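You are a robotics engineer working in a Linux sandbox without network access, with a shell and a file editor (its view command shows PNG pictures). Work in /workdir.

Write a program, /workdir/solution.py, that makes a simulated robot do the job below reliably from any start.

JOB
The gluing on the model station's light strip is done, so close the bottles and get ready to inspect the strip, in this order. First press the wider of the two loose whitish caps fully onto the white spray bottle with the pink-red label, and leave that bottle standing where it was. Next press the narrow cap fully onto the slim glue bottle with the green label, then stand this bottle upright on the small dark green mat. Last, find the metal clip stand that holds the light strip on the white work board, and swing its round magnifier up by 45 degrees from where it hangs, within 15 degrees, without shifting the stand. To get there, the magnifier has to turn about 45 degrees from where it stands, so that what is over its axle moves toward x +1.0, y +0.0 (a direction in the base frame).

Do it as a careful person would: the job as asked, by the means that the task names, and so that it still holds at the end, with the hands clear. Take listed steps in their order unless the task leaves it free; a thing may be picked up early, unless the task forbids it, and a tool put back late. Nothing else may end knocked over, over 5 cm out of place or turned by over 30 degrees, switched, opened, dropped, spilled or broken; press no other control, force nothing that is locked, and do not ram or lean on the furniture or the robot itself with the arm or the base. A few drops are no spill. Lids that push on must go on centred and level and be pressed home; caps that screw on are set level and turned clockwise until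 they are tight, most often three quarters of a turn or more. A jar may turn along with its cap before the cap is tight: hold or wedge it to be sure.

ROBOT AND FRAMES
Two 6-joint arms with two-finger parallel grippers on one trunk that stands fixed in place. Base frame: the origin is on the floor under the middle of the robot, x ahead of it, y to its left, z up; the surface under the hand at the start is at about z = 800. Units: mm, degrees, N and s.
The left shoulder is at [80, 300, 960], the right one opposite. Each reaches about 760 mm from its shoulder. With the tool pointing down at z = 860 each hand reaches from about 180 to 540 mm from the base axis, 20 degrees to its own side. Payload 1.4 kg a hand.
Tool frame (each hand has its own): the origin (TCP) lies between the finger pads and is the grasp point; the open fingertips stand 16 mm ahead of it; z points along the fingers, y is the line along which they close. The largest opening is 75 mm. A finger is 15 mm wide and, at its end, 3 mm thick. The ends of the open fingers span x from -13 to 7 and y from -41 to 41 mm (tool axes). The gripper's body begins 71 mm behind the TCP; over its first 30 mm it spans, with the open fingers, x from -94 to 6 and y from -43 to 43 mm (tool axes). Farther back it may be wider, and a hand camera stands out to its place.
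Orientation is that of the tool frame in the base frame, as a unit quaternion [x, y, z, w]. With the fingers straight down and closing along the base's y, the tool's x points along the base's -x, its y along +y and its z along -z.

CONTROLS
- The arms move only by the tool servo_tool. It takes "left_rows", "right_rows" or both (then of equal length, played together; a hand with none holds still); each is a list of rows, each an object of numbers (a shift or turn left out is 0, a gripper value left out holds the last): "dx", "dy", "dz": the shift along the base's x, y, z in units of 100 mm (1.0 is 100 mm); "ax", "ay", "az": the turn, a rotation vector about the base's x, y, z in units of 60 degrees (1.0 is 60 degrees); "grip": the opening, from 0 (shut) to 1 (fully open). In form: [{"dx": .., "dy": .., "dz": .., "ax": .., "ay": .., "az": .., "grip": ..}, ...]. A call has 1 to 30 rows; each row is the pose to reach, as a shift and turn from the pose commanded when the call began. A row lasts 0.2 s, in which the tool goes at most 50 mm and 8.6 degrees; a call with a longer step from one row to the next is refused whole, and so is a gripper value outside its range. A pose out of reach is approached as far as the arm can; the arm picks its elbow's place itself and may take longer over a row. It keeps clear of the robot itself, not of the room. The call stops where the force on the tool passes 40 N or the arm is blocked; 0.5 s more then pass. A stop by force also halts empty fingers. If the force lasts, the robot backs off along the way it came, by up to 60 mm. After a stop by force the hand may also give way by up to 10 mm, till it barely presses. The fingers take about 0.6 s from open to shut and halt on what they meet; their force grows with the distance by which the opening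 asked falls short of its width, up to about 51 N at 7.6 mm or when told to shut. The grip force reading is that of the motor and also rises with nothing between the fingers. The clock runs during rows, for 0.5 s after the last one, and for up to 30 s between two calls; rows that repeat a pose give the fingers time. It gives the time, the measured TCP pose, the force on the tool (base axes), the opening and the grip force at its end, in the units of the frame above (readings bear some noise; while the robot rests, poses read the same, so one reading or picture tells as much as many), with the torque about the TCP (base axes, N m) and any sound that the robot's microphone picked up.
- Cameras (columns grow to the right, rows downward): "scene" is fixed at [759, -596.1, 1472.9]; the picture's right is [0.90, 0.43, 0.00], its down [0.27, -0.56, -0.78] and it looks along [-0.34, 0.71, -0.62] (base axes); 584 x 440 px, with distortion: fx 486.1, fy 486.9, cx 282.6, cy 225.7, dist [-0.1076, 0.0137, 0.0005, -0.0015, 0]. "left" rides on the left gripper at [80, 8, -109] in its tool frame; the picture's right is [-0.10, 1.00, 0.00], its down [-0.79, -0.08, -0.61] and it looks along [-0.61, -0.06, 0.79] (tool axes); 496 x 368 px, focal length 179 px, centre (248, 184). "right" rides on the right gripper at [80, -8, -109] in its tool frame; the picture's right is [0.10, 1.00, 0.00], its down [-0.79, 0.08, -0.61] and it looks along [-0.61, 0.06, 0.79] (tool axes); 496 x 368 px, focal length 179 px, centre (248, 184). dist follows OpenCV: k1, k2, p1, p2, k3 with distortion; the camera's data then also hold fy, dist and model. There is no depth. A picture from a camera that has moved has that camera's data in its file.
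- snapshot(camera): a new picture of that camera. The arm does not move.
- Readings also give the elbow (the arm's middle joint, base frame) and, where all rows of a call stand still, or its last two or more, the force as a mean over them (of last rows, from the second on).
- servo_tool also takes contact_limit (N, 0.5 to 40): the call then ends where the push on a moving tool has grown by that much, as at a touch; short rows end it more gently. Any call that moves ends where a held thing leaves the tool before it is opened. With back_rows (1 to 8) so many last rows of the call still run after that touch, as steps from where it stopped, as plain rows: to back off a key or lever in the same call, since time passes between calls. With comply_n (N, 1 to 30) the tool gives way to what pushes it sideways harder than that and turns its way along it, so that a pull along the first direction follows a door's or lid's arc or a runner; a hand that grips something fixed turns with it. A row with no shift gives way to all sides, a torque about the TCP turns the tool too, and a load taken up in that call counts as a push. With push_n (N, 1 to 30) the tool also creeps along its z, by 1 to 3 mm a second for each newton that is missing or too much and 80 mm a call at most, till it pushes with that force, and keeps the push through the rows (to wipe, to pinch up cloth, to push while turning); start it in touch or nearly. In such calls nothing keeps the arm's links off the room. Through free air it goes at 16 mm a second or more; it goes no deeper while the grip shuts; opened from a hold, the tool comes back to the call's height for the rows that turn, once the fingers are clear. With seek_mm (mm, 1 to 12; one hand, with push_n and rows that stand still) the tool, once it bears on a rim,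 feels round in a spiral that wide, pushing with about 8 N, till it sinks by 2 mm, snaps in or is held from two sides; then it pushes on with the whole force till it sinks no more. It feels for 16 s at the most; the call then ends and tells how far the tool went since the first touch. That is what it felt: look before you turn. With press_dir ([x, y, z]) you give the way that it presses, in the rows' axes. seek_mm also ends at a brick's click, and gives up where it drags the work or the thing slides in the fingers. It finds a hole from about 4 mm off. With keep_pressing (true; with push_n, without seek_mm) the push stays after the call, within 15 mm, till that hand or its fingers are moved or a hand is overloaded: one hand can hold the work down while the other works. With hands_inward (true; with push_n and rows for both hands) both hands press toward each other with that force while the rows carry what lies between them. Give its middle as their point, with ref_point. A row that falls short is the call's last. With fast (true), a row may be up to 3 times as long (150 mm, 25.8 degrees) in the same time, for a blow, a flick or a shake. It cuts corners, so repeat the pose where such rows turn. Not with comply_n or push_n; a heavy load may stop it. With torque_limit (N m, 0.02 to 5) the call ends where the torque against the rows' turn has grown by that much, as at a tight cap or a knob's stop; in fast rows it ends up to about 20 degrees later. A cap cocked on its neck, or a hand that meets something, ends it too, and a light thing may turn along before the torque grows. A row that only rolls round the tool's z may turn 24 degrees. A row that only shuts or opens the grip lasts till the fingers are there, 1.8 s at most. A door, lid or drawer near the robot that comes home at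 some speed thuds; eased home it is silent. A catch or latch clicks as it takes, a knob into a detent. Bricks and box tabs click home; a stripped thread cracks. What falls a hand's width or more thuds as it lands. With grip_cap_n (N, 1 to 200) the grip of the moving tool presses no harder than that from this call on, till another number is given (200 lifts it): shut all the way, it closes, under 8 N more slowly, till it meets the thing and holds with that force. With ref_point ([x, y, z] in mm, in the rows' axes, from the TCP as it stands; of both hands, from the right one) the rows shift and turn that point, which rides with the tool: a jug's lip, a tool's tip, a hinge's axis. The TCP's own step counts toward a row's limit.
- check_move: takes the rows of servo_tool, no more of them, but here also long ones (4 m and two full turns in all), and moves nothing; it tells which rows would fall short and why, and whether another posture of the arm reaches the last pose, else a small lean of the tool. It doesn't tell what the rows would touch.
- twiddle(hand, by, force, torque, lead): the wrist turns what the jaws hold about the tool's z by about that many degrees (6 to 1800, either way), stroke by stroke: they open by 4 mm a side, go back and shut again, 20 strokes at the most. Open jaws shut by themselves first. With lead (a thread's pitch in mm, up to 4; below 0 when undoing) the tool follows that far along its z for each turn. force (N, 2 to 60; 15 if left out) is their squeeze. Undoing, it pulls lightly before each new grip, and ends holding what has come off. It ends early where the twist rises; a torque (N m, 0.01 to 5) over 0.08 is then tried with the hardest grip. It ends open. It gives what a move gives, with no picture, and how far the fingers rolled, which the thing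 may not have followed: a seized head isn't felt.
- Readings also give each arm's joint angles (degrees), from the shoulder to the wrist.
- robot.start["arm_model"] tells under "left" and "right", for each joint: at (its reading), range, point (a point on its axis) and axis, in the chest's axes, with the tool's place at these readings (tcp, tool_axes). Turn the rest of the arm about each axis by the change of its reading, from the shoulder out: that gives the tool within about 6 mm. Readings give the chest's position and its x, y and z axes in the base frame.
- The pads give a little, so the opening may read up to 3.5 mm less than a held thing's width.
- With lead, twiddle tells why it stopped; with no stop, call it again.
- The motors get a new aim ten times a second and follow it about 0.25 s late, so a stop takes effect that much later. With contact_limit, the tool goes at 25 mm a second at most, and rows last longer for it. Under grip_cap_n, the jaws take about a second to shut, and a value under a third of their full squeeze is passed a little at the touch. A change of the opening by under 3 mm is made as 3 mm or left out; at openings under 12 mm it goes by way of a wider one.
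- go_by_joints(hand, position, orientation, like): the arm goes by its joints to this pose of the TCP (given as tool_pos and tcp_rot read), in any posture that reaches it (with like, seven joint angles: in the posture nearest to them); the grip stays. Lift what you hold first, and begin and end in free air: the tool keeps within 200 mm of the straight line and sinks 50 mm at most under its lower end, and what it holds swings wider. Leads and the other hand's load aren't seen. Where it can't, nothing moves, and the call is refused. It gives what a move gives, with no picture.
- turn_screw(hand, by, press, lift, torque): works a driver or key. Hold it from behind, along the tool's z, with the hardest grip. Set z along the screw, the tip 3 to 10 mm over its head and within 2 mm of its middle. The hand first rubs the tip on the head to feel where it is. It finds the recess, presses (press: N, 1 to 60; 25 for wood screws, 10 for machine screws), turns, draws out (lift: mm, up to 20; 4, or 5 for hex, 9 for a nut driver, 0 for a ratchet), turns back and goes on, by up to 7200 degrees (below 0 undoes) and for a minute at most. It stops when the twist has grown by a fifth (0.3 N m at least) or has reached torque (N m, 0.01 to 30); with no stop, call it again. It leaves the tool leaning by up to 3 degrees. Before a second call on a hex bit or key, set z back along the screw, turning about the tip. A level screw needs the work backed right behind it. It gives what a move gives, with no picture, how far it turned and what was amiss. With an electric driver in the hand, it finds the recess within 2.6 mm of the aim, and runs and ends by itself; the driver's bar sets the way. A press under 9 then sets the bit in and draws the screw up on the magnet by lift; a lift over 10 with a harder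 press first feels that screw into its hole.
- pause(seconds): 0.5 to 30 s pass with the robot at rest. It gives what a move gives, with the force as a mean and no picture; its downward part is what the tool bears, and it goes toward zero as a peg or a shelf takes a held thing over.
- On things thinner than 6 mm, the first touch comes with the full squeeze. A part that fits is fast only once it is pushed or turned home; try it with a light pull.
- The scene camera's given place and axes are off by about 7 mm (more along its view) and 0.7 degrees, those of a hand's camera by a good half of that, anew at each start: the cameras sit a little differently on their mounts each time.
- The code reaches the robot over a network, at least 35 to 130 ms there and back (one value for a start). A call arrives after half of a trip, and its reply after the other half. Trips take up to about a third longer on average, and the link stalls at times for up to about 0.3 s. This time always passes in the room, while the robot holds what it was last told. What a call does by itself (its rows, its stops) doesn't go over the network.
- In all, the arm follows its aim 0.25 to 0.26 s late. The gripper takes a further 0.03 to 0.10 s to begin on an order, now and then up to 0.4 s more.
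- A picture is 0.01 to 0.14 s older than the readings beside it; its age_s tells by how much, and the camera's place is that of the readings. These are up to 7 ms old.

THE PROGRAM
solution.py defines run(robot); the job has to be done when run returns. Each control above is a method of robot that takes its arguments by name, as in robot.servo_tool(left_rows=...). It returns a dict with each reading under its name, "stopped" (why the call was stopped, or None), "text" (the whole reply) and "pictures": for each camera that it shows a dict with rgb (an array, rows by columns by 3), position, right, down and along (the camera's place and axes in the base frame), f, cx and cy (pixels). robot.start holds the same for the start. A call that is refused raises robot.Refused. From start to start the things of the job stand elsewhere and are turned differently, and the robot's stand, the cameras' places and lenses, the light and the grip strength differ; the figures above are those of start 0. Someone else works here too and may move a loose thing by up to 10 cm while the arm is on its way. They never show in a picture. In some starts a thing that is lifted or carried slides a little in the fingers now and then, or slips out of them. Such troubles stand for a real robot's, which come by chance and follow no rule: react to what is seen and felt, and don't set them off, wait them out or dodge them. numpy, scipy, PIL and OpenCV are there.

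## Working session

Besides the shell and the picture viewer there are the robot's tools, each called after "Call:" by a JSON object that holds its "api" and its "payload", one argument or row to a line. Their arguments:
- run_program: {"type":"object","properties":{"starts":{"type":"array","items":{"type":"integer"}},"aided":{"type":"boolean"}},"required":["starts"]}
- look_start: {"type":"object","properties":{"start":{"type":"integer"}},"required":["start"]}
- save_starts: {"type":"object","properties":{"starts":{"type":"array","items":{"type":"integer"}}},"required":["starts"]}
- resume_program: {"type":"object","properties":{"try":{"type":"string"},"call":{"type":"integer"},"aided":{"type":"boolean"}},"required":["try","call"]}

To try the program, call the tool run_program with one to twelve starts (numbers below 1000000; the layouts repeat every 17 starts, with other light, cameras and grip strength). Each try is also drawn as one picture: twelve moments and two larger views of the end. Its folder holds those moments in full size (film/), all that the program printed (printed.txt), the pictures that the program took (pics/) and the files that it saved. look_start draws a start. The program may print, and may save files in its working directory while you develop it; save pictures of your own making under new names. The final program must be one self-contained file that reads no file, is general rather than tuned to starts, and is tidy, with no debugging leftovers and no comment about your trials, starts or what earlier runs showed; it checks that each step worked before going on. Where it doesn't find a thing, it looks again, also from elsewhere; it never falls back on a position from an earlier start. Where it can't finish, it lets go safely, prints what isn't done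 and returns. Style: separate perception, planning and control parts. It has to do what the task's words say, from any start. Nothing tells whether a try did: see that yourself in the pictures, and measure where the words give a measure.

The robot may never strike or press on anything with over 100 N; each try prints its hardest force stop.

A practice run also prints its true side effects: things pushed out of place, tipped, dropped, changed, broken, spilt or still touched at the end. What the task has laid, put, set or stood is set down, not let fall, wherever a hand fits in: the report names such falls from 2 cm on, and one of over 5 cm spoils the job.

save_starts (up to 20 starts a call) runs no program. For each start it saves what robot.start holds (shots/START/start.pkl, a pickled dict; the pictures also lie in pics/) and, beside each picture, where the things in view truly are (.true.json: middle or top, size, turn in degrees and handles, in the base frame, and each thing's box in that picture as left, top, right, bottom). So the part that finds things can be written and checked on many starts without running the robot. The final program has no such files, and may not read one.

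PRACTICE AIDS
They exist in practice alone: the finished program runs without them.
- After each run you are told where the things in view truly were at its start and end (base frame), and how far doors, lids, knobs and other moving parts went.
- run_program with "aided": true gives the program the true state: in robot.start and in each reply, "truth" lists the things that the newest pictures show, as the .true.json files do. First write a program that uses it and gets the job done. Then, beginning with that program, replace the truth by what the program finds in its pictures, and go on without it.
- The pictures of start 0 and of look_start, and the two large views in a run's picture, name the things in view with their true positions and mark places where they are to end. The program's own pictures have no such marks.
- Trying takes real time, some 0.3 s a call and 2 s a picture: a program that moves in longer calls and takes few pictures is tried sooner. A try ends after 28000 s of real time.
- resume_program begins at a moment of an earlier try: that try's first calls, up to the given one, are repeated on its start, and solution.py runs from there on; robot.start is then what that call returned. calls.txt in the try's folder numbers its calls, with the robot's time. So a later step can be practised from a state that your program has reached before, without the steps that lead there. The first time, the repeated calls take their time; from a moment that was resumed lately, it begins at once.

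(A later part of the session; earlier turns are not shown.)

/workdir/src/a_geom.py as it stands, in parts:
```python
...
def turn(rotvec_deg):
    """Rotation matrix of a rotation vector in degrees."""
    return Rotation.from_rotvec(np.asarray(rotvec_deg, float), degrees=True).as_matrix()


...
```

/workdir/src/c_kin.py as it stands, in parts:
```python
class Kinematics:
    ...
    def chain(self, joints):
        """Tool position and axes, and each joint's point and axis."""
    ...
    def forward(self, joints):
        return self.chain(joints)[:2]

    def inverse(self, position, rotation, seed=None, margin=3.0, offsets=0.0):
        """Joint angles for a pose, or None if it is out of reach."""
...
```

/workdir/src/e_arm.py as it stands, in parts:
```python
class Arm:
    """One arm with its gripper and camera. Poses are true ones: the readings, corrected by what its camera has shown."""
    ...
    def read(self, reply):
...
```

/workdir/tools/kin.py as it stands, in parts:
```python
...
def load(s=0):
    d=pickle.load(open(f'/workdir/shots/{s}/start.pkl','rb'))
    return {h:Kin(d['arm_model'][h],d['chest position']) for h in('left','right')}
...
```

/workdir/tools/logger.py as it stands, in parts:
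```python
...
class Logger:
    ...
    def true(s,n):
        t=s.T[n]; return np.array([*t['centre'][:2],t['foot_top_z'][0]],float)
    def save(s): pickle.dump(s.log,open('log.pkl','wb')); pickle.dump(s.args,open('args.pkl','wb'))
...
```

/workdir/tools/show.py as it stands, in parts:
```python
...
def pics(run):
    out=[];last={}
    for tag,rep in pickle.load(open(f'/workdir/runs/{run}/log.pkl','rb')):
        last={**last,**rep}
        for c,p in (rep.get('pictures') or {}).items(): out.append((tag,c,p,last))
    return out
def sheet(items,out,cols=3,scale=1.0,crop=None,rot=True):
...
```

```bash
cd /workdir; cat src/b4_finger.py src/c_kin.py src/e_arm.py tools/logger.py tools/e6.py tools/dev.py tools/show.py
```

```text
# A finger's two edges as its own camera sees them, in tool axes; y counts outward from the pad.
FINGER_FRONT = np.array([(6.7, 2.3, 15), (6.7, 3.9, 9), (6.5, 6.5, -2.5), (6.4, 7.8, -9), (6.6, 9.5, -15.3),
                         (6.5, 13.7, -24.7), (6.2, 17.5, -32.8), (6.3, 23.5, -47.8), (6.3, 27, -62)])
FINGER_BACK = np.array([(2.7, 0, 16.1), (-5.5, 0, 15), (-11.6, 0.1, 9.2), (-20, 0.4, 0.7), (-27.8, 0.9, -8.1),
                        (-32, 0.9, -14.7), (-60, 1, -62)])


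def finger_edge(edge, side, opening):
    return (edge + [0, opening / 2, 0]) * [1, side, 1]


def finger_outline(eye, opening):
    """Points along the ends of both fingers' edges and their outward normals, in tool axes."""
    points, normals = [], []
    for side in (-1, 1):
        for edge, outward in ((FINGER_FRONT[:-2], side), (FINGER_BACK[:-1], -side)):
            corners = finger_edge(edge, side, opening)
            for a, b in zip(corners, corners[1:]):
                normal = unit(np.cross(b - a, a - eye))
                count = int(np.linalg.norm(np.cross(b - a, unit(a - eye))))
                points += [a + (b - a) * (k + 0.5) / count for k in range(count)]
                normals += [normal * np.sign(normal[1] * outward)] * count
    return np.array(points), np.array(normals)


def camera_mount_error(view, tcp, rotation, opening):
    """How far a hand's camera sits from its stated place (tool axes), from the fingers' outline; and the fit's quality."""
    dark = cv2.GaussianBlur(0.5 * view.colour[..., 2] - view.colour[..., 0], (0, 0), 0.6)
    points, normals = finger_outline((view.position - tcp) @ rotation, opening)
    points, normals = tcp + points @ rotation.T, picture_normals(view, normals @ rotation.T)
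    shift = best_shift(view, edge_slope(dark), points, normals, search_grid(view, tcp, 18.0))[0]
    swell, roll = 0.0, 0.0
    sight = unit(tcp - view.position)
    for reach in (4, 3, 2, 2, 1.5, 1.5):
        moved = tcp + shift + (points - tcp) @ turn(roll * sight).T
        offsets, strengths = find_edges(view, dark, view.project(moved) + swell * normals, normals, reach)
        shifting = shift_jacobian(view, moved, normals)
        jacobian = np.c_[shifting, np.radians(np.cross(moved - tcp - shift, shifting)) @ sight, np.ones(len(points))]
        step, weights, _ = robust_step(jacobian, offsets, strengths, reach, [10, 10, 10, 0.4, 0.2], -np.r_[shift, roll, swell])
        shift, roll, swell = shift + step[:3], roll + step[3], swell + step[4]
    return -shift @ rotation, weights.mean()


def hide_gripper(view, tcp, rotation, opening):
    """Mark the pixels that a gripper's fingers and body cover."""
    front = [finger_edge(FINGER_FRONT, side, opening) for side in (-1, 1)]
    back = [finger_edge(FINGER_BACK, side, opening) for side in (-1, 1)]
    parts = [np.vstack([a, b[::-1]]) for a, b in zip(front, back)]
    parts += [np.array([(x, y * (27 + opening / 2), z) for x, y, z in ((7, -1, -54), (7, 1, -54), (7, 1, -74), (7, -1, -74))]),
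              np.array([(7, -52, -60), (7, 52, -60), (7, 45, -150), (7, -45, -150)])]
    for part in parts:
        pixels = view.project(tcp + part @ rotation.T)
        cv2.fillPoly(view.hidden, [np.rint(np.clip(pixels, -2000, 2000) * 16).astype(np.int32)], 1, shift=4)
    view.hidden = cv2.dilate(view.hidden, np.ones((3, 3), np.uint8))


class Kinematics:
    """Forward and inverse kinematics of one arm in the base frame."""

    MOVING = [0, 1, 3, 4, 5, 6]

    def __init__(self, model, chest_position, chest_axes):
        to_base = np.array(chest_axes, float).T
        self.zero = np.array(model["at"], float)[self.MOVING]
        self.limits = np.array(model["range"], float)[self.MOVING]
        self.points = np.array(model["point"], float)[self.MOVING] @ to_base.T + chest_position
        self.axes = unit(np.array(model["axis"], float)[self.MOVING] @ to_base.T)
        self.tcp = to_base @ np.array(model["tcp"], float) + chest_position
        self.tool = Rotation.from_matrix(to_base @ np.array(model["tool_axes"], float).T).as_matrix()

    def chain(self, joints):
        """Tool position and axes, and each joint's point and axis."""
        steps = Rotation.from_rotvec(self.axes * (joints - self.zero)[:, None], degrees=True).as_matrix()
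        rotation, shift, points, axes = np.eye(3), np.zeros(3), [], []
        for step, point, axis in zip(steps, self.points, self.axes):
            points.append(rotation @ point + shift)
            axes.append(rotation @ axis)
            rotation = rotation @ step
            shift = points[-1] - rotation @ point
        return rotation @ self.tcp + shift, rotation @ self.tool, np.array(points), np.array(axes)

    def forward(self, joints):
        return self.chain(joints)[:2]

    def inverse(self, position, rotation, seed=None, margin=3.0, offsets=0.0):
        """Joint angles for a pose, or None if it is out of reach."""
        low, high = self.limits[:, 0] + margin, self.limits[:, 1] - margin
        low[2] += 3 * margin
        joints = np.array(self.zero if seed is None else seed, float)
        for _ in range(40):
            at, axes_now, points, axes = self.chain(joints + offsets)
            error = np.r_[position - at, 200 * np.radians(turn_of(rotation @ axes_now.T))]
            if np.linalg.norm(error) < 0.02:
                return joints
            jacobian = np.vstack([np.cross(axes, at - points).T, 200 * axes.T])
            step = np.degrees(np.linalg.solve(jacobian.T @ jacobian + 25 * np.eye(6), jacobian.T @ error))
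            moved = np.clip(joints + step * min(1.0, 20 / np.abs(step).max()), low, high)
            if np.abs(moved - joints).max() < 1e-3:
                break
            joints = moved
        return None


class Arm:
    """One arm with its gripper and camera. Poses are true ones: the readings, corrected by what its camera has shown."""

    FRICTION_LAG = np.array([0.2, 0.55, 0.55, 0.55, 0.3, 0.3])
    FULL_OPENING = 75.0

    def __init__(self, robot, name):
        start = robot.start
        self.robot, self.name, self.reply = robot, name, start
        self.kinematics = Kinematics(start["arm_model"][name], start["chest position"], start["chest axes"])
        self.offsets = np.zeros(6)
        self.offset_covariance = np.eye(3) * 3.0 ** 2
        self.read(start)
        self.aim = self.joints.copy()
        view = View(start["pictures"][name])
        tcp, rotation = self.pose
        self.camera_position = (view.position - tcp) @ rotation
        self.camera_rotation = rotation.T @ view.rotation

    def read(self, reply):
        self.reply = reply
        rough = np.array(reply[f"{self.name}_joint angles"], float)[Kinematics.MOVING]
        rotation = Rotation.from_quat(reply[f"{self.name}_tcp_rot"]).as_matrix()
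        exact = self.kinematics.inverse(np.array(reply[f"{self.name}_tool_pos"], float), rotation, rough, margin=-5.0)
        self.joints = exact if exact is not None and np.abs(exact - rough).max() < 2 else rough
        self.opening = float(reply[f"{self.name}_gripper_width"])
        self.force = np.array(reply[f"{self.name}_wrist_force"], float)

    @property
    def pose(self):
        return self.kinematics.forward(self.joints + self.offsets)

    def solve(self, position, rotation, seed=None, margin=3.0):
        """The joint readings at which the tool truly has this pose, or None."""
        joints = self.kinematics.inverse(position, rotation, self.joints if seed is None else seed, margin, self.offsets)
        return joints

    def look(self, picture=None):
        view = View(picture or self.robot.snapshot(camera=self.name)["pictures"][self.name])
        tcp, rotation = self.pose
        view.position, view.rotation = tcp + rotation @ self.camera_position, rotation @ self.camera_rotation
        hide_gripper(view, tcp, rotation, self.opening)
        return view

    def calibrate_camera(self, picture=None):
        """Find the camera's true place on the hand from its view of the fingers."""
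        view = self.look(picture)
        view.hidden[:] = 0
        error, quality = camera_mount_error(view, *self.pose, self.opening)
        if quality > 0.6:
            self.camera_position = self.camera_position + error
        return quality > 0.6

    def learn_plumb(self, sighting):
        """Correct the wrist's joint offsets so that a bottle that stands on the bench looks upright."""
        axes = self.kinematics.chain(self.joints + self.offsets)[3][3:, :2].T
        spread = self.offset_covariance + np.eye(3) * 0.2 ** 2
        noise = 2 * sighting.covariance[3:5, 3:5] + np.eye(2) * 0.3 ** 2
        gain = spread @ axes.T @ np.linalg.inv(axes @ spread @ axes.T + noise)
        self.offsets[3:] += gain @ np.degrees(np.cross(sighting.axis, UP))[:2]
        self.offset_covariance = spread - gain @ axes @ spread

    def play(self, aims, opening=None, **options):
        """Run through these joint aims, a row each. Returns why the arm was stopped, or None."""
        for first in range(0, len(aims), 30):
            origin, axes = self.kinematics.forward(self.aim)
            rows = []
            for aim in aims[first:first + 30]:
                position, rotation = self.kinematics.forward(aim)
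                values = np.r_[(position - origin) / 100, turn_of(rotation @ axes.T) / 60]
                rows.append(dict(zip(("dx", "dy", "dz", "ax", "ay", "az"), values.tolist())))
                if opening is not None:
                    rows[-1]["grip"] = float(np.clip(opening / self.FULL_OPENING, 0, 1))
            self.read(self.robot.servo_tool(**{f"{self.name}_rows": rows}, **options))
            self.aim = np.array(aim)
            if self.reply["stopped"]:
                self.aim = self.joints.copy()
                return self.reply["stopped"]
        return None

    def rows_between(self, start, goal, step):
        (p0, r0), (p1, r1) = self.kinematics.forward(start), self.kinematics.forward(goal)
        rough = max(np.linalg.norm(p1 - p0) / step, np.linalg.norm(turn_of(r1 @ r0.T)) / (step / 5), np.abs(goal - start).max() / (step / 5))
        count = max(1, int(np.ceil(rough)))
        return [start + (goal - start) * (k + 1) / count for k in range(count)]

    def travel(self, waypoints, step=30.0, **options):
        """Go through joint waypoints, easing into the last."""
        aims, at = [], self.aim
        for waypoint in waypoints:
            aims += self.rows_between(at, waypoint, step)
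            at = waypoint
        before = aims[-2] if len(aims) > 1 else self.aim
        aims[-1:] = [before + (at - before) * share for share in (0.6, 0.9, 1.0)]
        return self.play(aims, **options)

    def slide(self, position, rotation=None, step=4.0, **options):
        """Go to a nearby pose in a straight line, aiming each joint ahead by its friction lag."""
        start, start_rotation = self.pose
        swing = np.zeros(3) if rotation is None else turn_of(rotation @ start_rotation.T)
        count = max(2, int(np.ceil(max(np.linalg.norm(position - start), 3 * np.linalg.norm(swing)) / step)))
        aims, joints, lead = [], self.joints, self.aim - self.joints
        for k in range(1, count + 1):
            goal = self.solve(start + (position - start) * k / count, turn(swing * k / count) @ start_rotation, joints, margin=0.5)
            if goal is None:
                return "out of reach"
            lead = np.clip(lead + 6 * (goal - joints), -self.FRICTION_LAG, self.FRICTION_LAG)
            aims.append(goal + lead)
            joints = goal
        return self.play(aims, **options)

    def grip(self, opening, **options):
        return self.play([self.aim] * 2, opening, **options)


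import pickle, traceback
np.set_printoptions(precision=2,suppress=True,linewidth=200)
class Logger:
    def __init__(s,robot):
        s._r=robot; s.start=robot.start; s.Refused=robot.Refused; s.log=[('start',robot.start)]; s.tag=None; s.T={}; s.args=[None]; s._t(robot.start)
    def _t(s,rep):
        for t in rep.get('truth') or []: s.T[t['name']]=t
    def __getattr__(s,n):
        f=getattr(s._r,n)
        def call(**kw):
            rep=f(**kw); s._t(rep); s.log.append((f'{len(s.log)}'+(f'_{s.tag}' if s.tag else ''),rep)); s.args.append((n,kw)); return rep
        return call
    def true(s,n):
        t=s.T[n]; return np.array([*t['centre'][:2],t['foot_top_z'][0]],float)
    def save(s): pickle.dump(s.log,open('log.pkl','wb')); pickle.dump(s.args,open('args.pkl','wb'))
def radial(h,p): return yaw_of(np.array(p[:2])-[60,300 if h=='left' else -300])
def extra(rep): return [l for l in rep['text'].split('\n') if not l.startswith(('left_','right_','time','chest','left joints','right joints'))]
def run(robot):
    robot=Logger(robot)
    try: main(robot)
    finally: robot.save()
def main(robot):
    A={h:Arm(robot,h) for h in('left','right')}
    for h,a in A.items():
        a.calibrate_camera(robot.start['pictures'][h])
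    for h,a in A.items():
        a.travel([a.solve(a.pose[0]+[0,0,90],tool_rotation(0,20))])
    a=A[HAND]; o=A['left' if HAND=='right' else 'right']; P=35
    bt=robot.true(BN); ct=robot.true(CN); yb=radial(HAND,bt); yc=radial(HAND,ct)
    def st(tag,f=None):
        print(tag,len(robot.log)-1,'tcp',a.pose[0],'w',a.opening,'F',a.force,'lag',a.aim-a.joints,extra(a.reply),{k:(robot.T[k]['centre'],robot.T[k].get('tilt')) for k in(BN,CN)} if f else '')
    def seeb(g,**kw):
        for k in range(2):
            pic=robot.snapshot(camera=a.name)['pictures'][a.name] if k==0 else pic
            v=a.look(pic); f=fit_body(v,BS,g,**kw)
            if k==0 and f.quality>0.5: a.learn_plumb(f)
        print('  bottle',f.foot,'tilt',np.degrees(f.axis[:2]),'q %.2f'%f.quality,'off',a.offsets[3:]); return v,f
    a.travel([a.solve(bt+[0,0,BS.height+45],tool_rotation(yb,P))]); v,B=seeb(bt,search=25)
    R=tool_rotation(yc,P); u=heading(yc)
    a.travel([a.solve(ct+[0,0,160],R),a.solve(ct+[0,0,60],R)],opening=45)
    C=Sighting(CS,ct)
    for dz in (20,0,0):
        v=a.look(); C=fit_body(v,CS,C.foot,search=20 if dz==20 else 6,tilt_sd=0.5); print('  cap',C.foot,'q %.2f'%C.quality,'rel',(C.foot-a.pose[0])@np.array([u,np.cross(UP,u),UP]).T)
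        a.slide(C.foot-4*u+UP*(GH+dz),R); st('approach')
    v=a.look(); C=fit_body(v,CS,C.foot,search=4,tilt_sd=0.5); print('  cap',C.foot,'q %.2f'%C.quality,'rel',(C.foot-a.pose[0])@np.array([u,np.cross(UP,u),UP]).T)
    a.grip(0,grip_cap_n=15); st('gripped',1); print(a.reply[HAND+'_finger_force'])
    p,Rt=a.pose; held=(C.foot-p)@Rt; held[1]=0; hax=UP@Rt
    def seec(v):
        p,Rt=a.pose; f=fit_body(v,CS,p+Rt@held,Rt@hax,search=0,tilt_sd=2,shift_sd=1.5); print('  held',(f.foot-p)@Rt,'vs',held,'ax',f.axis@Rt,'q %.2f seen %.2f'%(f.quality,f.seen)); return f
    robot.tag='held'; seec(a.look())
    a.slide(a.pose[0]+[0,0,20]); st('lifted',1); seec(a.look())
    R=tool_rotation(yb,P); u=heading(yb); F=np.array([u,np.cross(UP,u),UP])
    a.travel([a.solve(a.pose[0]*[1,1,0]+[0,0,975],a.pose[1]),a.solve(B.foot+UP*(BS.height+20)-R@held,R)]); st('over',1)
    yo=radial(o.name,bt); 
    o.travel([o.solve(bt-heading(yo)*130+UP*170,tool_rotation(yo,35)),o.solve(bt-heading(yo)*110+UP*(BS.height+35),tool_rotation(yo,35))])
    for h in (8,4,3):
        robot.tag=f'h{h}'
        v,B=seeb(B.foot,search=8); seec(v); p,Rt=a.pose; print('  err',F@(p+Rt@held-B.point(BS.height)))
        a.slide(B.point(BS.height)+UP*h-R@held,R); st('align')
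    v,B=seeb(B.foot,search=8); p,Rt=a.pose; print('  err',F@(p+Rt@held-B.point(BS.height))); o.look()
    top=B.point(BS.height)
    for h in STEPS:
        robot.tag=f'h{h}'
        r=a.slide(top+UP*h-R@held,R,contact_limit=10); p,Rt=a.pose; print('  at',F@(p+Rt@held-top),r); a.look(); o.look(); st('down',1)
        if r: break
    robot.tag='press'
    a.play([a.aim]*10,push_n=20,press_dir=[0,0,-1]); print(a.reply['text'][-300:]); p,Rt=a.pose; print('  at',F@(p+Rt@held-top)); a.look(); o.look(); st('pressed',1)
    a.aim=a.joints.copy()
    a.grip(45); st('open',1); a.slide(a.pose[0]+UP*40); robot.tag='end'; a.look(); o.look(); st('end',1)
HAND='right'; BN='glue activator bottle'; CN='spray cap'; BS=SPRAY_BOTTLE; CS=SPRAY_CAP; GH=25; STEPS=(-6,-14,-19,-24)
import sys,glob,pickle,json,os; sys.path.insert(0,'/workdir/tools')
for f in sorted(glob.glob('/workdir/src/*.py')): exec(compile(open(f).read(),f,'exec'))
from show import pics, sheet
from PIL import Image
np.set_printoptions(precision=2,suppress=True,linewidth=200)
def start(s): return pickle.load(open(f'/workdir/shots/{s}/start.pkl','rb'))
def truth(s):
    T={}
    for c in ['scene','left','right']:
        for t in json.load(open(f'/workdir/shots/{s}/pics/000_{c}.true.json'))['things']: T.setdefault(t['name'],t)
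    return T
def draw(v,fits,pad=12,size=300,flip=True):
    uv=np.vstack([f.uv for f in fits]); H,W=v.rgb.shape[:2]
    x0,y0=np.clip(uv.min(0)-pad,0,[W-10,H-10]).astype(int); x1,y1=np.clip(uv.max(0)+pad,10,[W,H]).astype(int)
    S=size/max(y1-y0,x1-x0)
    im=cv2.resize(np.clip(v.colour[y0:y1,x0:x1]*1.15,0,255).astype(np.uint8),None,fx=S,fy=S,interpolation=cv2.INTER_CUBIC)
    for f in fits:
        for p,w,s in zip(f.uv,f.w,v.sees(f.uv)):
            cv2.circle(im,tuple(np.round(((np.clip(p,-999,999)-[x0,y0]+.5)*S-.5)*16).astype(int).tolist()),12,(0,0,255) if not s else (0,255,0) if w>0.3 else (255,0,0),-1,cv2.LINE_AA,4)
    return np.ascontiguousarray(im[::-1,::-1] if flip and v.dist is None else im)
def grid(ims,out,width=1900,labels=None):
    rows=[[]];x=0
    for k,i in enumerate(ims):
        i=np.ascontiguousarray(i)
        if labels: cv2.putText(i,str(labels[k]),(2,12),0,0.4,(255,255,255),1,cv2.LINE_AA)
        if x+i.shape[1]>width and rows[-1]: rows.append([]);x=0
        rows[-1].append(i);x+=i.shape[1]+3
    R=[]
    for r in rows:
        h=max(i.shape[0] for i in r); R.append(np.hstack([np.pad(i,((0,h-i.shape[0]+3),(0,3),(0,0))) for i in r]))
    w=max(r.shape[1] for r in R)
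    Image.fromarray(np.vstack([np.pad(r,((0,0),(0,w-r.shape[1]),(0,0))) for r in R])).save(out)
import sys,pickle,numpy as np
from PIL import Image, ImageDraw
def pics(run):
    out=[];last={}
    for tag,rep in pickle.load(open(f'/workdir/runs/{run}/log.pkl','rb')):
        last={**last,**rep}
        for c,p in (rep.get('pictures') or {}).items(): out.append((tag,c,p,last))
    return out
def sheet(items,out,cols=3,scale=1.0,crop=None,rot=True):
    ims=[]
    for tag,c,p,*_ in items:
        i=Image.fromarray(p['rgb'])
        if rot and c!='scene': i=i.rotate(180)
        if crop: i=i.crop(crop)
        i=i.resize((int(i.width*scale),int(i.height*scale)),Image.BICUBIC)
        ImageDraw.Draw(i).text((3,3),f'{tag} {c}',fill=(255,0,0)); ims.append(i)
    w=max(i.width for i in ims);h=max(i.height for i in ims)
    W=Image.new('RGB',(w*cols,h*((len(ims)+cols-1)//cols)))
    for k,i in enumerate(ims): W.paste(i,((k%cols)*w,(k//cols)*h))
    W.save(out)
```

```bash
cd /workdir; cat runs/007_start0/printed.txt | cut -c1-420; cat runs/007_start0/calls.txt | tail -40 | cut -c1-200
```

```text
  bottle [424.58 -13.81 797.51] tilt [0.37 0.34] q 0.74 off [-2.95 -0.52  0.36]
  cap [ 514.87 -108.17  792.72] q 0.86 rel [ 12.98  -5.3  -74.75]
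approach 7 tcp [ 514.92 -108.89  839.9 ] w 45.1 F [1.5 1.5 0.6] lag [-0.17  0.49 -0.25 -0.01 -0.38 -0.1 ] [] 
  cap [ 516.02 -106.86  792.86] q 0.89 rel [  1.81   1.43 -47.05]
approach 9 tcp [ 510.06 -107.72  817.34] w 45.1 F [-1.4 -0.7  1.5] lag [ 0.05  0.81 -0.03 -0.25 -0.2   0.33] [] 
  cap [ 515.07 -104.3   792.82] q 0.88 rel [  5.96   1.15 -24.52]
approach 11 tcp [ 510.86 -106.79  818.12] w 45.1 F [-4.3 -2.1  1.7] lag [ 0.3   0.67 -0.61  0.35  0.4   0.34] [] 
  cap [ 515.   -104.54  793.29] q 0.85 rel [  4.69   0.42 -24.83]
gripped 13 tcp [ 513.14 -105.9   818.76] w 19.7 F [ 1.  -0.6  0.7] lag [ 0.3   0.4  -0.07  0.29  0.38  0.46] [] {'glue activator bottle': ([414.0, -14.0, 852.0], 0), 'spray cap': ([501.0, -110.0, 815.0], 0)}
9.4
  held [11.38  0.02 22.09] vs [12.8   0.   22.14] ax [-0.58  0.01 -0.81] q 0.85 seen 0.60
lifted 15 tcp [ 512.18 -106.28  836.26] w 19.7 F [ 0.1 -1.  -3.2] lag [ 0.19 -0.88 -0.43  0.28  0.23  0.16] [] {'glue activator bottle': ([414.0, -14.0, 852.0], 0), 'spray cap': ([500.0, -110.0, 831.0], 0)}
  held [11.51  0.05 21.79] vs [12.8   0.   22.14] ax [-0.57  0.   -0.82] q 0.91 seen 0.60
over 17 tcp [423.97 -15.04 960.83] w 19.7 F [2.3 2.  0.7] lag [ 0.08 -0.77  0.56 -0.37  0.03 -0.07] [] {'glue activator bottle': ([414.0, -14.0, 852.0], 0), 'spray cap': ([412.0, -17.0, 955.0], 0)}
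  bottle [424.81 -13.28 797.87] tilt [0.04 0.03] q 0.77 off [-2.98 -0.49  0.36]
  held [11.52  0.04 21.59] vs [12.8   0.   22.14] ax [-0.57 -0.01 -0.82] q 0.76 seen 0.59
  err [ 0.2  -0.91 16.5 ]
align 20 tcp [422.31 -13.75 950.3 ] w 19.7 F [6.6 3.8 0.9] lag [ 0.05 -0.54  0.04 -0.    0.18 -0.1 ] [] 
  bottle [425.26 -13.24 798.01] tilt [-0.18 -0.17] q 0.70 off [-2.84 -0.47  0.35]
  held [11.56  0.02 21.5 ] vs [12.8   0.   22.14] ax [-0.56 -0.   -0.83] q 0.63 seen 0.60
  err [-0.43  1.41  5.57]
align 22 tcp [422.57 -15.33 946.43] w 19.7 F [-0.6 -0.7  0.6] lag [-0.24 -0.18  0.3  -0.42  0.13  0.28] [] 
  bottle [425.56 -14.98 797.59] tilt [-0.02 -0.02] q 0.70 off [-2.85 -0.47  0.35]
  held [11.32  0.07 21.85] vs [12.8   0.   22.14] ax [-0.54 -0.   -0.84] q 0.64 seen 0.60
  err [-0.36  1.57  2.36]
align 24 tcp [423.2  -16.15 946.33] w 19.7 F [ 1.2  1.7 -0.5] lag [-0.31 -0.68  0.64 -0.73 -0.43 -0.38] [] 
  bottle [425.87 -15.27 797.81] tilt [ 0.02 -0.  ] q 0.71 off [-2.88 -0.46  0.35]
  err [-0.4   0.96  2.1 ]
  at [ 0.91 -0.06 -4.06] None
down 29 tcp [424.81 -16.25 940.21] w 19.7 F [-1.1  0.3  3.4] lag [-0.15  0.76  0.55 -0.38 -0.1  -0.  ] [] {'glue activator bottle': ([414.0, -14.0, 852.0], 0), 'spray cap': ([412.0, -16.0, 935.0], 1)}
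  at [ -0.16   0.78 -13.  ] None
down 32 tcp [423.5  -16.22 931.28] w 19.7 F [1.  0.6 1.4] lag [ 0.05  0.83  0.3  -0.35  0.28  0.25] [] {'glue activator bottle': ([413.0, -15.0, 852.0], 1), 'spray cap': ([411.0, -16.0, 926.0], 1)}
  at [ -0.31  -0.41 -18.59] None
down 35 tcp [424.13 -17.25 925.68] w 19.7 F [0.4 0.6 1.4] lag [-0.13  0.83  0.16 -0.21  0.22  0.04] [] {'glue activator bottle': ([413.0, -15.0, 852.0], 1), 'spray cap': ([411.0, -17.0, 920.0], 1)}
  at [  2.03   0.96 -21.15] None
down 38 tcp [424.85 -14.84 923.1 ] w 19.7 F [0.8 1.6 2.5] lag [0.04 0.97 0.27 0.16 0.2  0.29] [] {'glue activator bottle': ([414.0, -14.0, 852.0], 0), 'spray cap': ([413.0, -16.0, 918.0], 1)}
: 19.9
right_finger_force: 9.6
right_joint angles: [38.0, 23.1, 0.0, 103.0, 9.9, 89.8, -1.3]
right_elbow: [158.1, -224.1, 1203.1]
right joints allow a turn about the tool's z of: [120.0, -20.0]
chest position: [-0.1, -0.2, 960.1]
chest axes: [[1.0, 0.0, 0.0001], [0.0, 1.0, 0.0], [-0.0001, 0.0, 1.0]]
  at [ 46.16   0.94 -32.52]
pressed 41 tcp [455.43   9.84 910.76] w 19.9 F [1.4 1.9 8.4] lag [ 0.02 -1.33 -5.24 19.03  0.37  0.27] [] {'glue activator bottle': ([430.0, -1.0, 855.0], 22), 'spray cap': ([449.0, 14.0, 911.0], 22)}
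open 42 tcp [424.96 -14.14 860.78] w 44.9 F [-0.2 -0.4  1.2] lag [ 0.01 -2.71 -2.4  -6.03 -0.08 -0.17] [] {'glue activator bottle': ([468.0, 28.0, 818.0], 90), 'spray cap': ([525.0, 72.0, 815.0], 111)}
Traceback (most recent call last):
  File "solution.py", line 513, in run
    try: main(robot)
         ~~~~^^^^^^^
  File "solution.py", line 562, in main
    a.grip(45); st('open',1); a.slide(a.pose[0]+UP*40); robot.tag='end'; a.look(); o.look(); st('end',1)
                              ~~~~~~~^^^^^^^^^^^^^^^^^
  File "solution.py", line 488, in slide
    return self.play(aims, **options)
           ~~~~~~~~~^^^^^^^^^^^^^^^^^
  File "solution.py", line 452, in play
    self.read(self.robot.servo_tool(**{f"{self.name}_rows": rows}, **options))
              ~~~~~~~~~~~~~~~~~~~~~^^^^^^^^^^^^^^^^^^^^^^^^^^^^^^^^^^^^^^^^^^
  File "solution.py", line 504, in call
    rep=f(**kw); s._t(rep); s.log.append((f'{len(s.log)}'+(f'_{s.tag}' if s.tag else ''),rep)); s.args.append((n,kw)); return rep
Refused: row 1 steps farther than a row can; nothing moved
3 7.0 s servo_tool
4 7.0 s snapshot
5 10.1 s servo_tool
6 10.2 s snapshot
7 12.6 s servo_tool
8 12.6 s snapshot
9 14.5 s servo_tool
10 14.5 s snapshot
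11 15.6 s servo_tool
12 15.6 s snapshot
13 18.4 s servo_tool
14 18.5 s snapshot
15 20.1 s servo_tool
16 20.2 s snapshot
17 23.2 s servo_tool
18 26.0 s servo_tool
19 26.1 s snapshot
20 27.4 s servo_tool
21 27.4 s snapshot
22 28.5 s servo_tool
23 28.6 s snapshot
24 29.7 s servo_tool
25 29.8 s snapshot
26 29.9 s snapshot
27 31.2 s servo_tool
28 31.3 s snapshot
29 31.4 s snapshot
30 32.6 s servo_tool
31 32.6 s snapshot
32 32.7 s snapshot
33 33.7 s servo_tool
34 33.8 s snapshot
35 33.9 s snapshot
36 34.9 s servo_tool
37 35.0 s snapshot
38 35.1 s snapshot
39 37.7 s servo_tool
40 37.7 s snapshot
41 37.8 s snapshot
42 39.0 s servo_tool
```

View /workdir/start0/pics/000_scene.png

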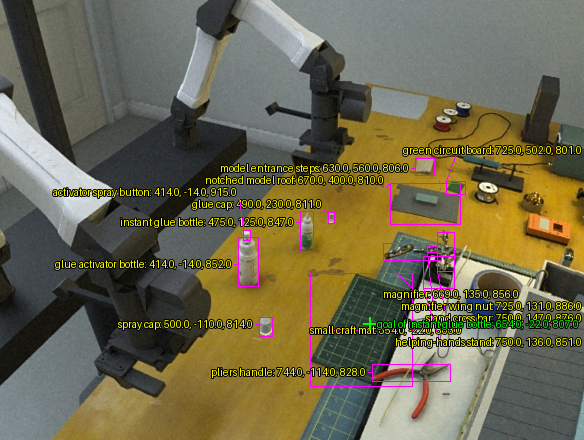

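```bash
cd /workdir; cat > tools/t6.py <<'EOF'
from dev import *
log=pickle.load(open('runs/007_start0/log.pkl','rb')); args=pickle.load(open('runs/007_start0/args.pkl','rb'))
class R: start=log[0][1]
A={h:Arm(R,h) for h in('left','right')}
D={h:[] for h in A}
for (tag,rep),ar in zip(log[1:],args[1:]):
    if ar[0]!='servo_tool': continue
    if 'push_n' in ar[1]: 
        print(rep['text']); break
    for h,a in A.items():
        if h+'_rows' in ar[1]:
            r=ar[1][h+'_rows'][-1]; p,Rm=a.kinematics.forward(a.aim)
            a.aim=a.kinematics.inverse(p+100*np.array([r['dx'],r['dy'],r['dz']]),turn(60*np.array([r['ax'],r['ay'],r['az']]))@Rm,a.aim,margin=-5)
        a.read(rep)
        at,_,pts,ax=a.kinematics.chain(a.joints)
        tau=-(np.cross(ax,at-pts)/1000@a.force+ax@np.array(rep[h+'_torque']))
        if h+'_rows' in ar[1]: D[h].append(np.r_[a.aim-a.joints,tau]); print(tag,h,a.aim-a.joints,tau)
for h in D:
    d=np.array(D[h])
    for j in range(6):
        c=np.polyfit(np.radians(d[:,j]),d[:,6+j],1); print(h,j,c,np.std(d[:,6+j]-np.polyval(c,np.radians(d[:,j]))))
print(A['right'].kinematics.points,A['right'].kinematics.tcp)
EOF
python tools/t6.py
```

```text
1 left [-0.08 -0.85  0.34 -0.04  0.03  0.26] [ 0.13  0.14  0.83  0.65 -0.04  0.02]
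2 right [-0.2  -0.93  0.49 -0.1  -0.3  -0.15] [-0.09  0.58  1.58  1.01  0.05 -0.03]
3 right [ 0.07  0.93 -0.95  0.24  0.18  0.04] [ 0.22 -0.11 -0.7  -0.6  -0.04  0.06]
5 right [-0.19  0.8   0.31 -0.44 -0.22 -0.22] [-0.4   0.91  0.47  0.01  0.11 -0.06]
7 right [-0.17  0.48 -0.23 -0.02 -0.38 -0.1 ] [-0.3   0.45  0.8   0.43  0.07 -0.1 ]
9 right [ 0.05  0.8  -0.01 -0.26 -0.2   0.33] [ 0.02  0.4  -0.16 -0.27 -0.07  0.07]
11 right [ 0.3   0.66 -0.59  0.34  0.4   0.34] [ 0.06  0.11 -1.18 -0.91 -0.02  0.07]
13 right [ 0.3   0.39 -0.05  0.28  0.38  0.46] [ 0.44  0.42  0.46  0.22 -0.17  0.06]
15_held right [ 0.19 -0.89 -0.41  0.26  0.23  0.16] [ 0.44 -1.45 -1.03 -0.29 -0.14  0.06]
17_held right [ 0.09 -0.78  0.58 -0.39  0.03 -0.07] [-0.06  0.28  0.97  0.72  0.06 -0.05]
18_held left [-0.04  1.06 -1.21 -0.26  0.31  0.02] [-0.23 -0.4  -1.17 -0.81  0.13 -0.06]
20_h8 right [ 0.05 -0.55  0.07 -0.01  0.18 -0.1 ] [ 0.38  0.4   2.19  1.69 -0.12  0.15]
22_h4 right [-0.24 -0.19  0.32 -0.43  0.13  0.28] [ 0.04  0.12 -0.16 -0.28  0.01  0.03]
24_h3 right [-0.31 -0.69  0.67 -0.74 -0.43 -0.38] [-0.26 -0.18  0.36  0.41  0.14 -0.06]
27_h-6 right [-0.15  0.74  0.58 -0.39 -0.1  -0.  ] [-0.38  1.34  0.86  0.05  0.17 -0.08]
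30_h-14 right [ 0.05  0.81  0.33 -0.36  0.28  0.25] [ 0.07  0.55  0.7   0.29 -0.01 -0.01]
33_h-19 right [-0.13  0.81  0.19 -0.22  0.22  0.04] [-0.08  0.56  0.6   0.22  0.04 -0.03]
36_h-24 right [0.04 0.95 0.3  0.15 0.2  0.29] [-0.36  1.12  1.28  0.57  0.15 -0.04]
time: 37.7
left_tool_pos: [326.0, 62.5, 954.5]
left_tcp_rot: [0.34, 0.892, -0.108, 0.277]
left_wrist_force: [-3.1, 1.9, -1.8]
left_mean force: [-2.46, 1.74, -0.78]
left_torque: [0.0, 0.05, -0.01]
left_gripper_width: 75.0
left_finger_force: 0.1
left_joint angles: [41.7, -2.5, 0.0, 116.8, 31.1, 89.8, 0.1]
left_elbow: [66.0, 293.9, 1223.9]
right_tool_pos: [448.5, 2.4, 903.7]
right_tcp_rot: [-0.312, 0.873, 0.12, 0.355]
right_wrist_force: [1.4, 1.9, 8.4]
right_mean force: [0.24, 0.21, 7.51]
right_torque: [0.07, -0.06, 0.06]
right_gripper_width: 19.9
right_finger_force: 9.6
right_joint angles: [38.0, 23.1, 0.0, 103.0, 9.9, 89.8, -1.3]
right_elbow: [158.1, -224.1, 1203.1]
right joints allow a turn about the tool's z of: [120.0, -20.0]
chest position: [-0.1, -0.2, 960.1]
chest axes: [[1.0, 0.0, 0.0001], [0.0, 1.0, 0.0], [-0.0001, 0.0, 1.0]]
left 0 [-504.     -0.61] 1.942890293094024e-16
left 1 [-16.11  -0.1 ] 1.3877787807814457e-17
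left 2 [74.14  0.39] 4.440892098500626e-16
left 3 [375.32   0.9 ] 3.3306690738754696e-16
left 4 [34.96 -0.06] 2.0816681711721685e-17
left 5 [17.56 -0.06] 1.734723475976807e-17
right 0 [57.84  0.  ] 0.20413301957922145
right 1 [25.51  0.25] 0.5154584805922298
right 2 [72.27  0.31] 0.6894425370920683
right 3 [-23.83   0.15] 0.5978144022621749
right 4 [-12.21   0.02] 0.0838646893230826
right 5 [ 8.14 -0.01] 0.059405863090526985
[[  60.  -300.2  919.2]
 [  80.  -300.3  960.1]
 [ 199.2 -300.8 1195.7]
 [ 441.  -301.9 1123.9]
 [ 479.4 -302.1 1049.3]
 [ 439.4 -302.2 1014.6]] [ 393.4 -303.3  884.3]
```

```bash
cd /workdir; cat > tools/t7.py <<'EOF'
from dev import *
P=pics('007_start0')
it=[p for p in P if any(k in p[0] for k in('h3','h-6','h-19','h-24','press'))]
print([(p[0],p[1]) for p in it])
L=[p for p in it if p[1]=='left']; R=[p for p in it if p[1]=='right']
sheet(L,'view/a.png',cols=5,scale=3.4,crop=(195,110,305,230))
sheet(R,'view/b.png',cols=5,scale=3.4,crop=(195,130,305,270))
a,b=Image.open('view/a.png'),Image.open('view/b.png'); W=Image.new('RGB',(a.width,a.height+b.height)); W.paste(a,(0,0)); W.paste(b,(0,a.height)); W.save('view/a.png')
EOF
python tools/t7.py; python - <<'EOF'
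import json,numpy as np
for s in range(17):
    T={}
    for c in ['scene','left','right']:
        for t in json.load(open(f'/workdir/shots/{s}/pics/000_{c}.true.json'))['things']: T.setdefault(t['name'],t)
    o=f'{s:2d} '
    for n in ["glue activator bottle","spray cap","instant glue bottle","glue cap","small craft mat","magnifier"]:
        if n in T:
            c=np.array(T[n]['centre'][:2]); o+=f"({c[0]:.0f},{c[1]:4.0f}) L{np.linalg.norm(c-[60,300]):.0f} R{np.linalg.norm(c-[60,-300]):.0f} | "
        else: o+='      -              | '
    print(o)
EOF
```

```text
[('23_h3', 'right'), ('25_h3', 'right'), ('26_h3', 'left'), ('28_h-6', 'right'), ('29_h-6', 'left'), ('34_h-19', 'right'), ('35_h-19', 'left'), ('37_h-24', 'right'), ('38_h-24', 'left'), ('40_press', 'right'), ('41_press', 'left')]
 0 (414, -14) L473 R455 | (500,-110) L601 R479 | (475, 125) L450 R594 | (490, 230) L436 R682 | (654, -22) L676 R656 | (669, 135) L631 R748 | 
 1 (381, -11) L447 R432 | (450,-110) L566 R434 | (495, 239) L439 R693 | (440, 230) L386 R652 | (604, -22) L632 R611 | (619, 135) L583 R708 | 
 2 (342, -36) L439 R386 | (400,-210) L613 R352 | (426, 149) L396 R579 | (390, 130) L371 R542 | (554,-122) L650 R525 | (569,  35) L574 R609 | 
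 3 (384,-147) L552 R358 | (500,-210) L674 R449 | (574, 111) L548 R658 | (490, 130) L462 R608 | (654,-122) L729 R620 | (669,  35) L664 R695 | 
 4 (385, -43) L473 R414 | (500,-210) L674 R449 | (512,  81) L502 R591 | (490, 130) L462 R608 | (654,-122) L729 R620 | (669,  35) L664 R695 | 
 5 (385,  63) L402 R487 | (450,-160) L603 R414 | (451,   4) L490 R495 | (440, 180) L398 R612 | (604, -72) L659 R590 | (619,  85) L599 R679 | 
 6 (380,-148) L551 R354 | (450,-210) L642 R400 | (519, 170) L477 R657 | (440, 130) L416 R574 | (604,-122) L688 R572 | (619,  35) L619 R652 | 
 7 (506,  77) L499 R584 | (500,-110) L601 R479 | (443, 177) L402 R612 | (490, 230) L436 R682 | (654, -22) L676 R656 | (669, 135) L631 R748 | 
 8 (312,-140) L507 R299 | (400,-160) L572 R368 | (300, 123) L298 R486 | (390, 180) L351 R582 | (554, -72) L618 R544 | (569,  85) L553 R638 | 
 9 (370, -41) L461 R404 | (450,-160) L603 R414 | (396, 194) L352 R597 | (440, 180) L398 R612 | (604, -72) L659 R590 | (619,  85) L599 R679 | 
10 (416,  60) L429 R506 | (400,-160) L572 R368 | (344, 225) L294 R597 | (390, 180) L351 R582 | (554, -72) L618 R544 | (569,  85) L553 R638 | 
11 (413, -62) L506 R426 | (500,-160) L637 R462 | (430,  89) L426 R537 | (490, 180) L446 R644 | (654, -72) L701 R636 | (669,  85) L646 R720 | 
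12 (452,-108) L566 R436 | (400,-110) L533 R389 | (328, 183) L292 R552 | (390, 230) L337 R624 | (554, -22) L590 R567 | (569, 135) L535 R670 | 
13 (392,  65) L407 R493 | (450,-110) L566 R434 | (451, 268) L392 R690 | (440, 230) L386 R652 | (604, -22) L632 R611 | (619, 135) L583 R708 | 
14 (481,-115) L591 R460 | (450,-210) L642 R400 | (396,  95) L394 R519 | (440, 130) L416 R574 | (604,-122) L688 R572 | (619,  35) L619 R652 | 
15 (403, -72) L506 R412 | (500,-160) L637 R462 | (483, 129) L456 R602 | (490, 180) L446 R644 | (654, -72) L701 R636 | (669,  85) L646 R720 | 
16 (477,-102) L579 R462 | (500,-210) L674 R449 | (527, 192) L479 R678 | (490, 130) L462 R608 | (654,-122) L729 R620 | (669,  35) L664 R695 | 
```

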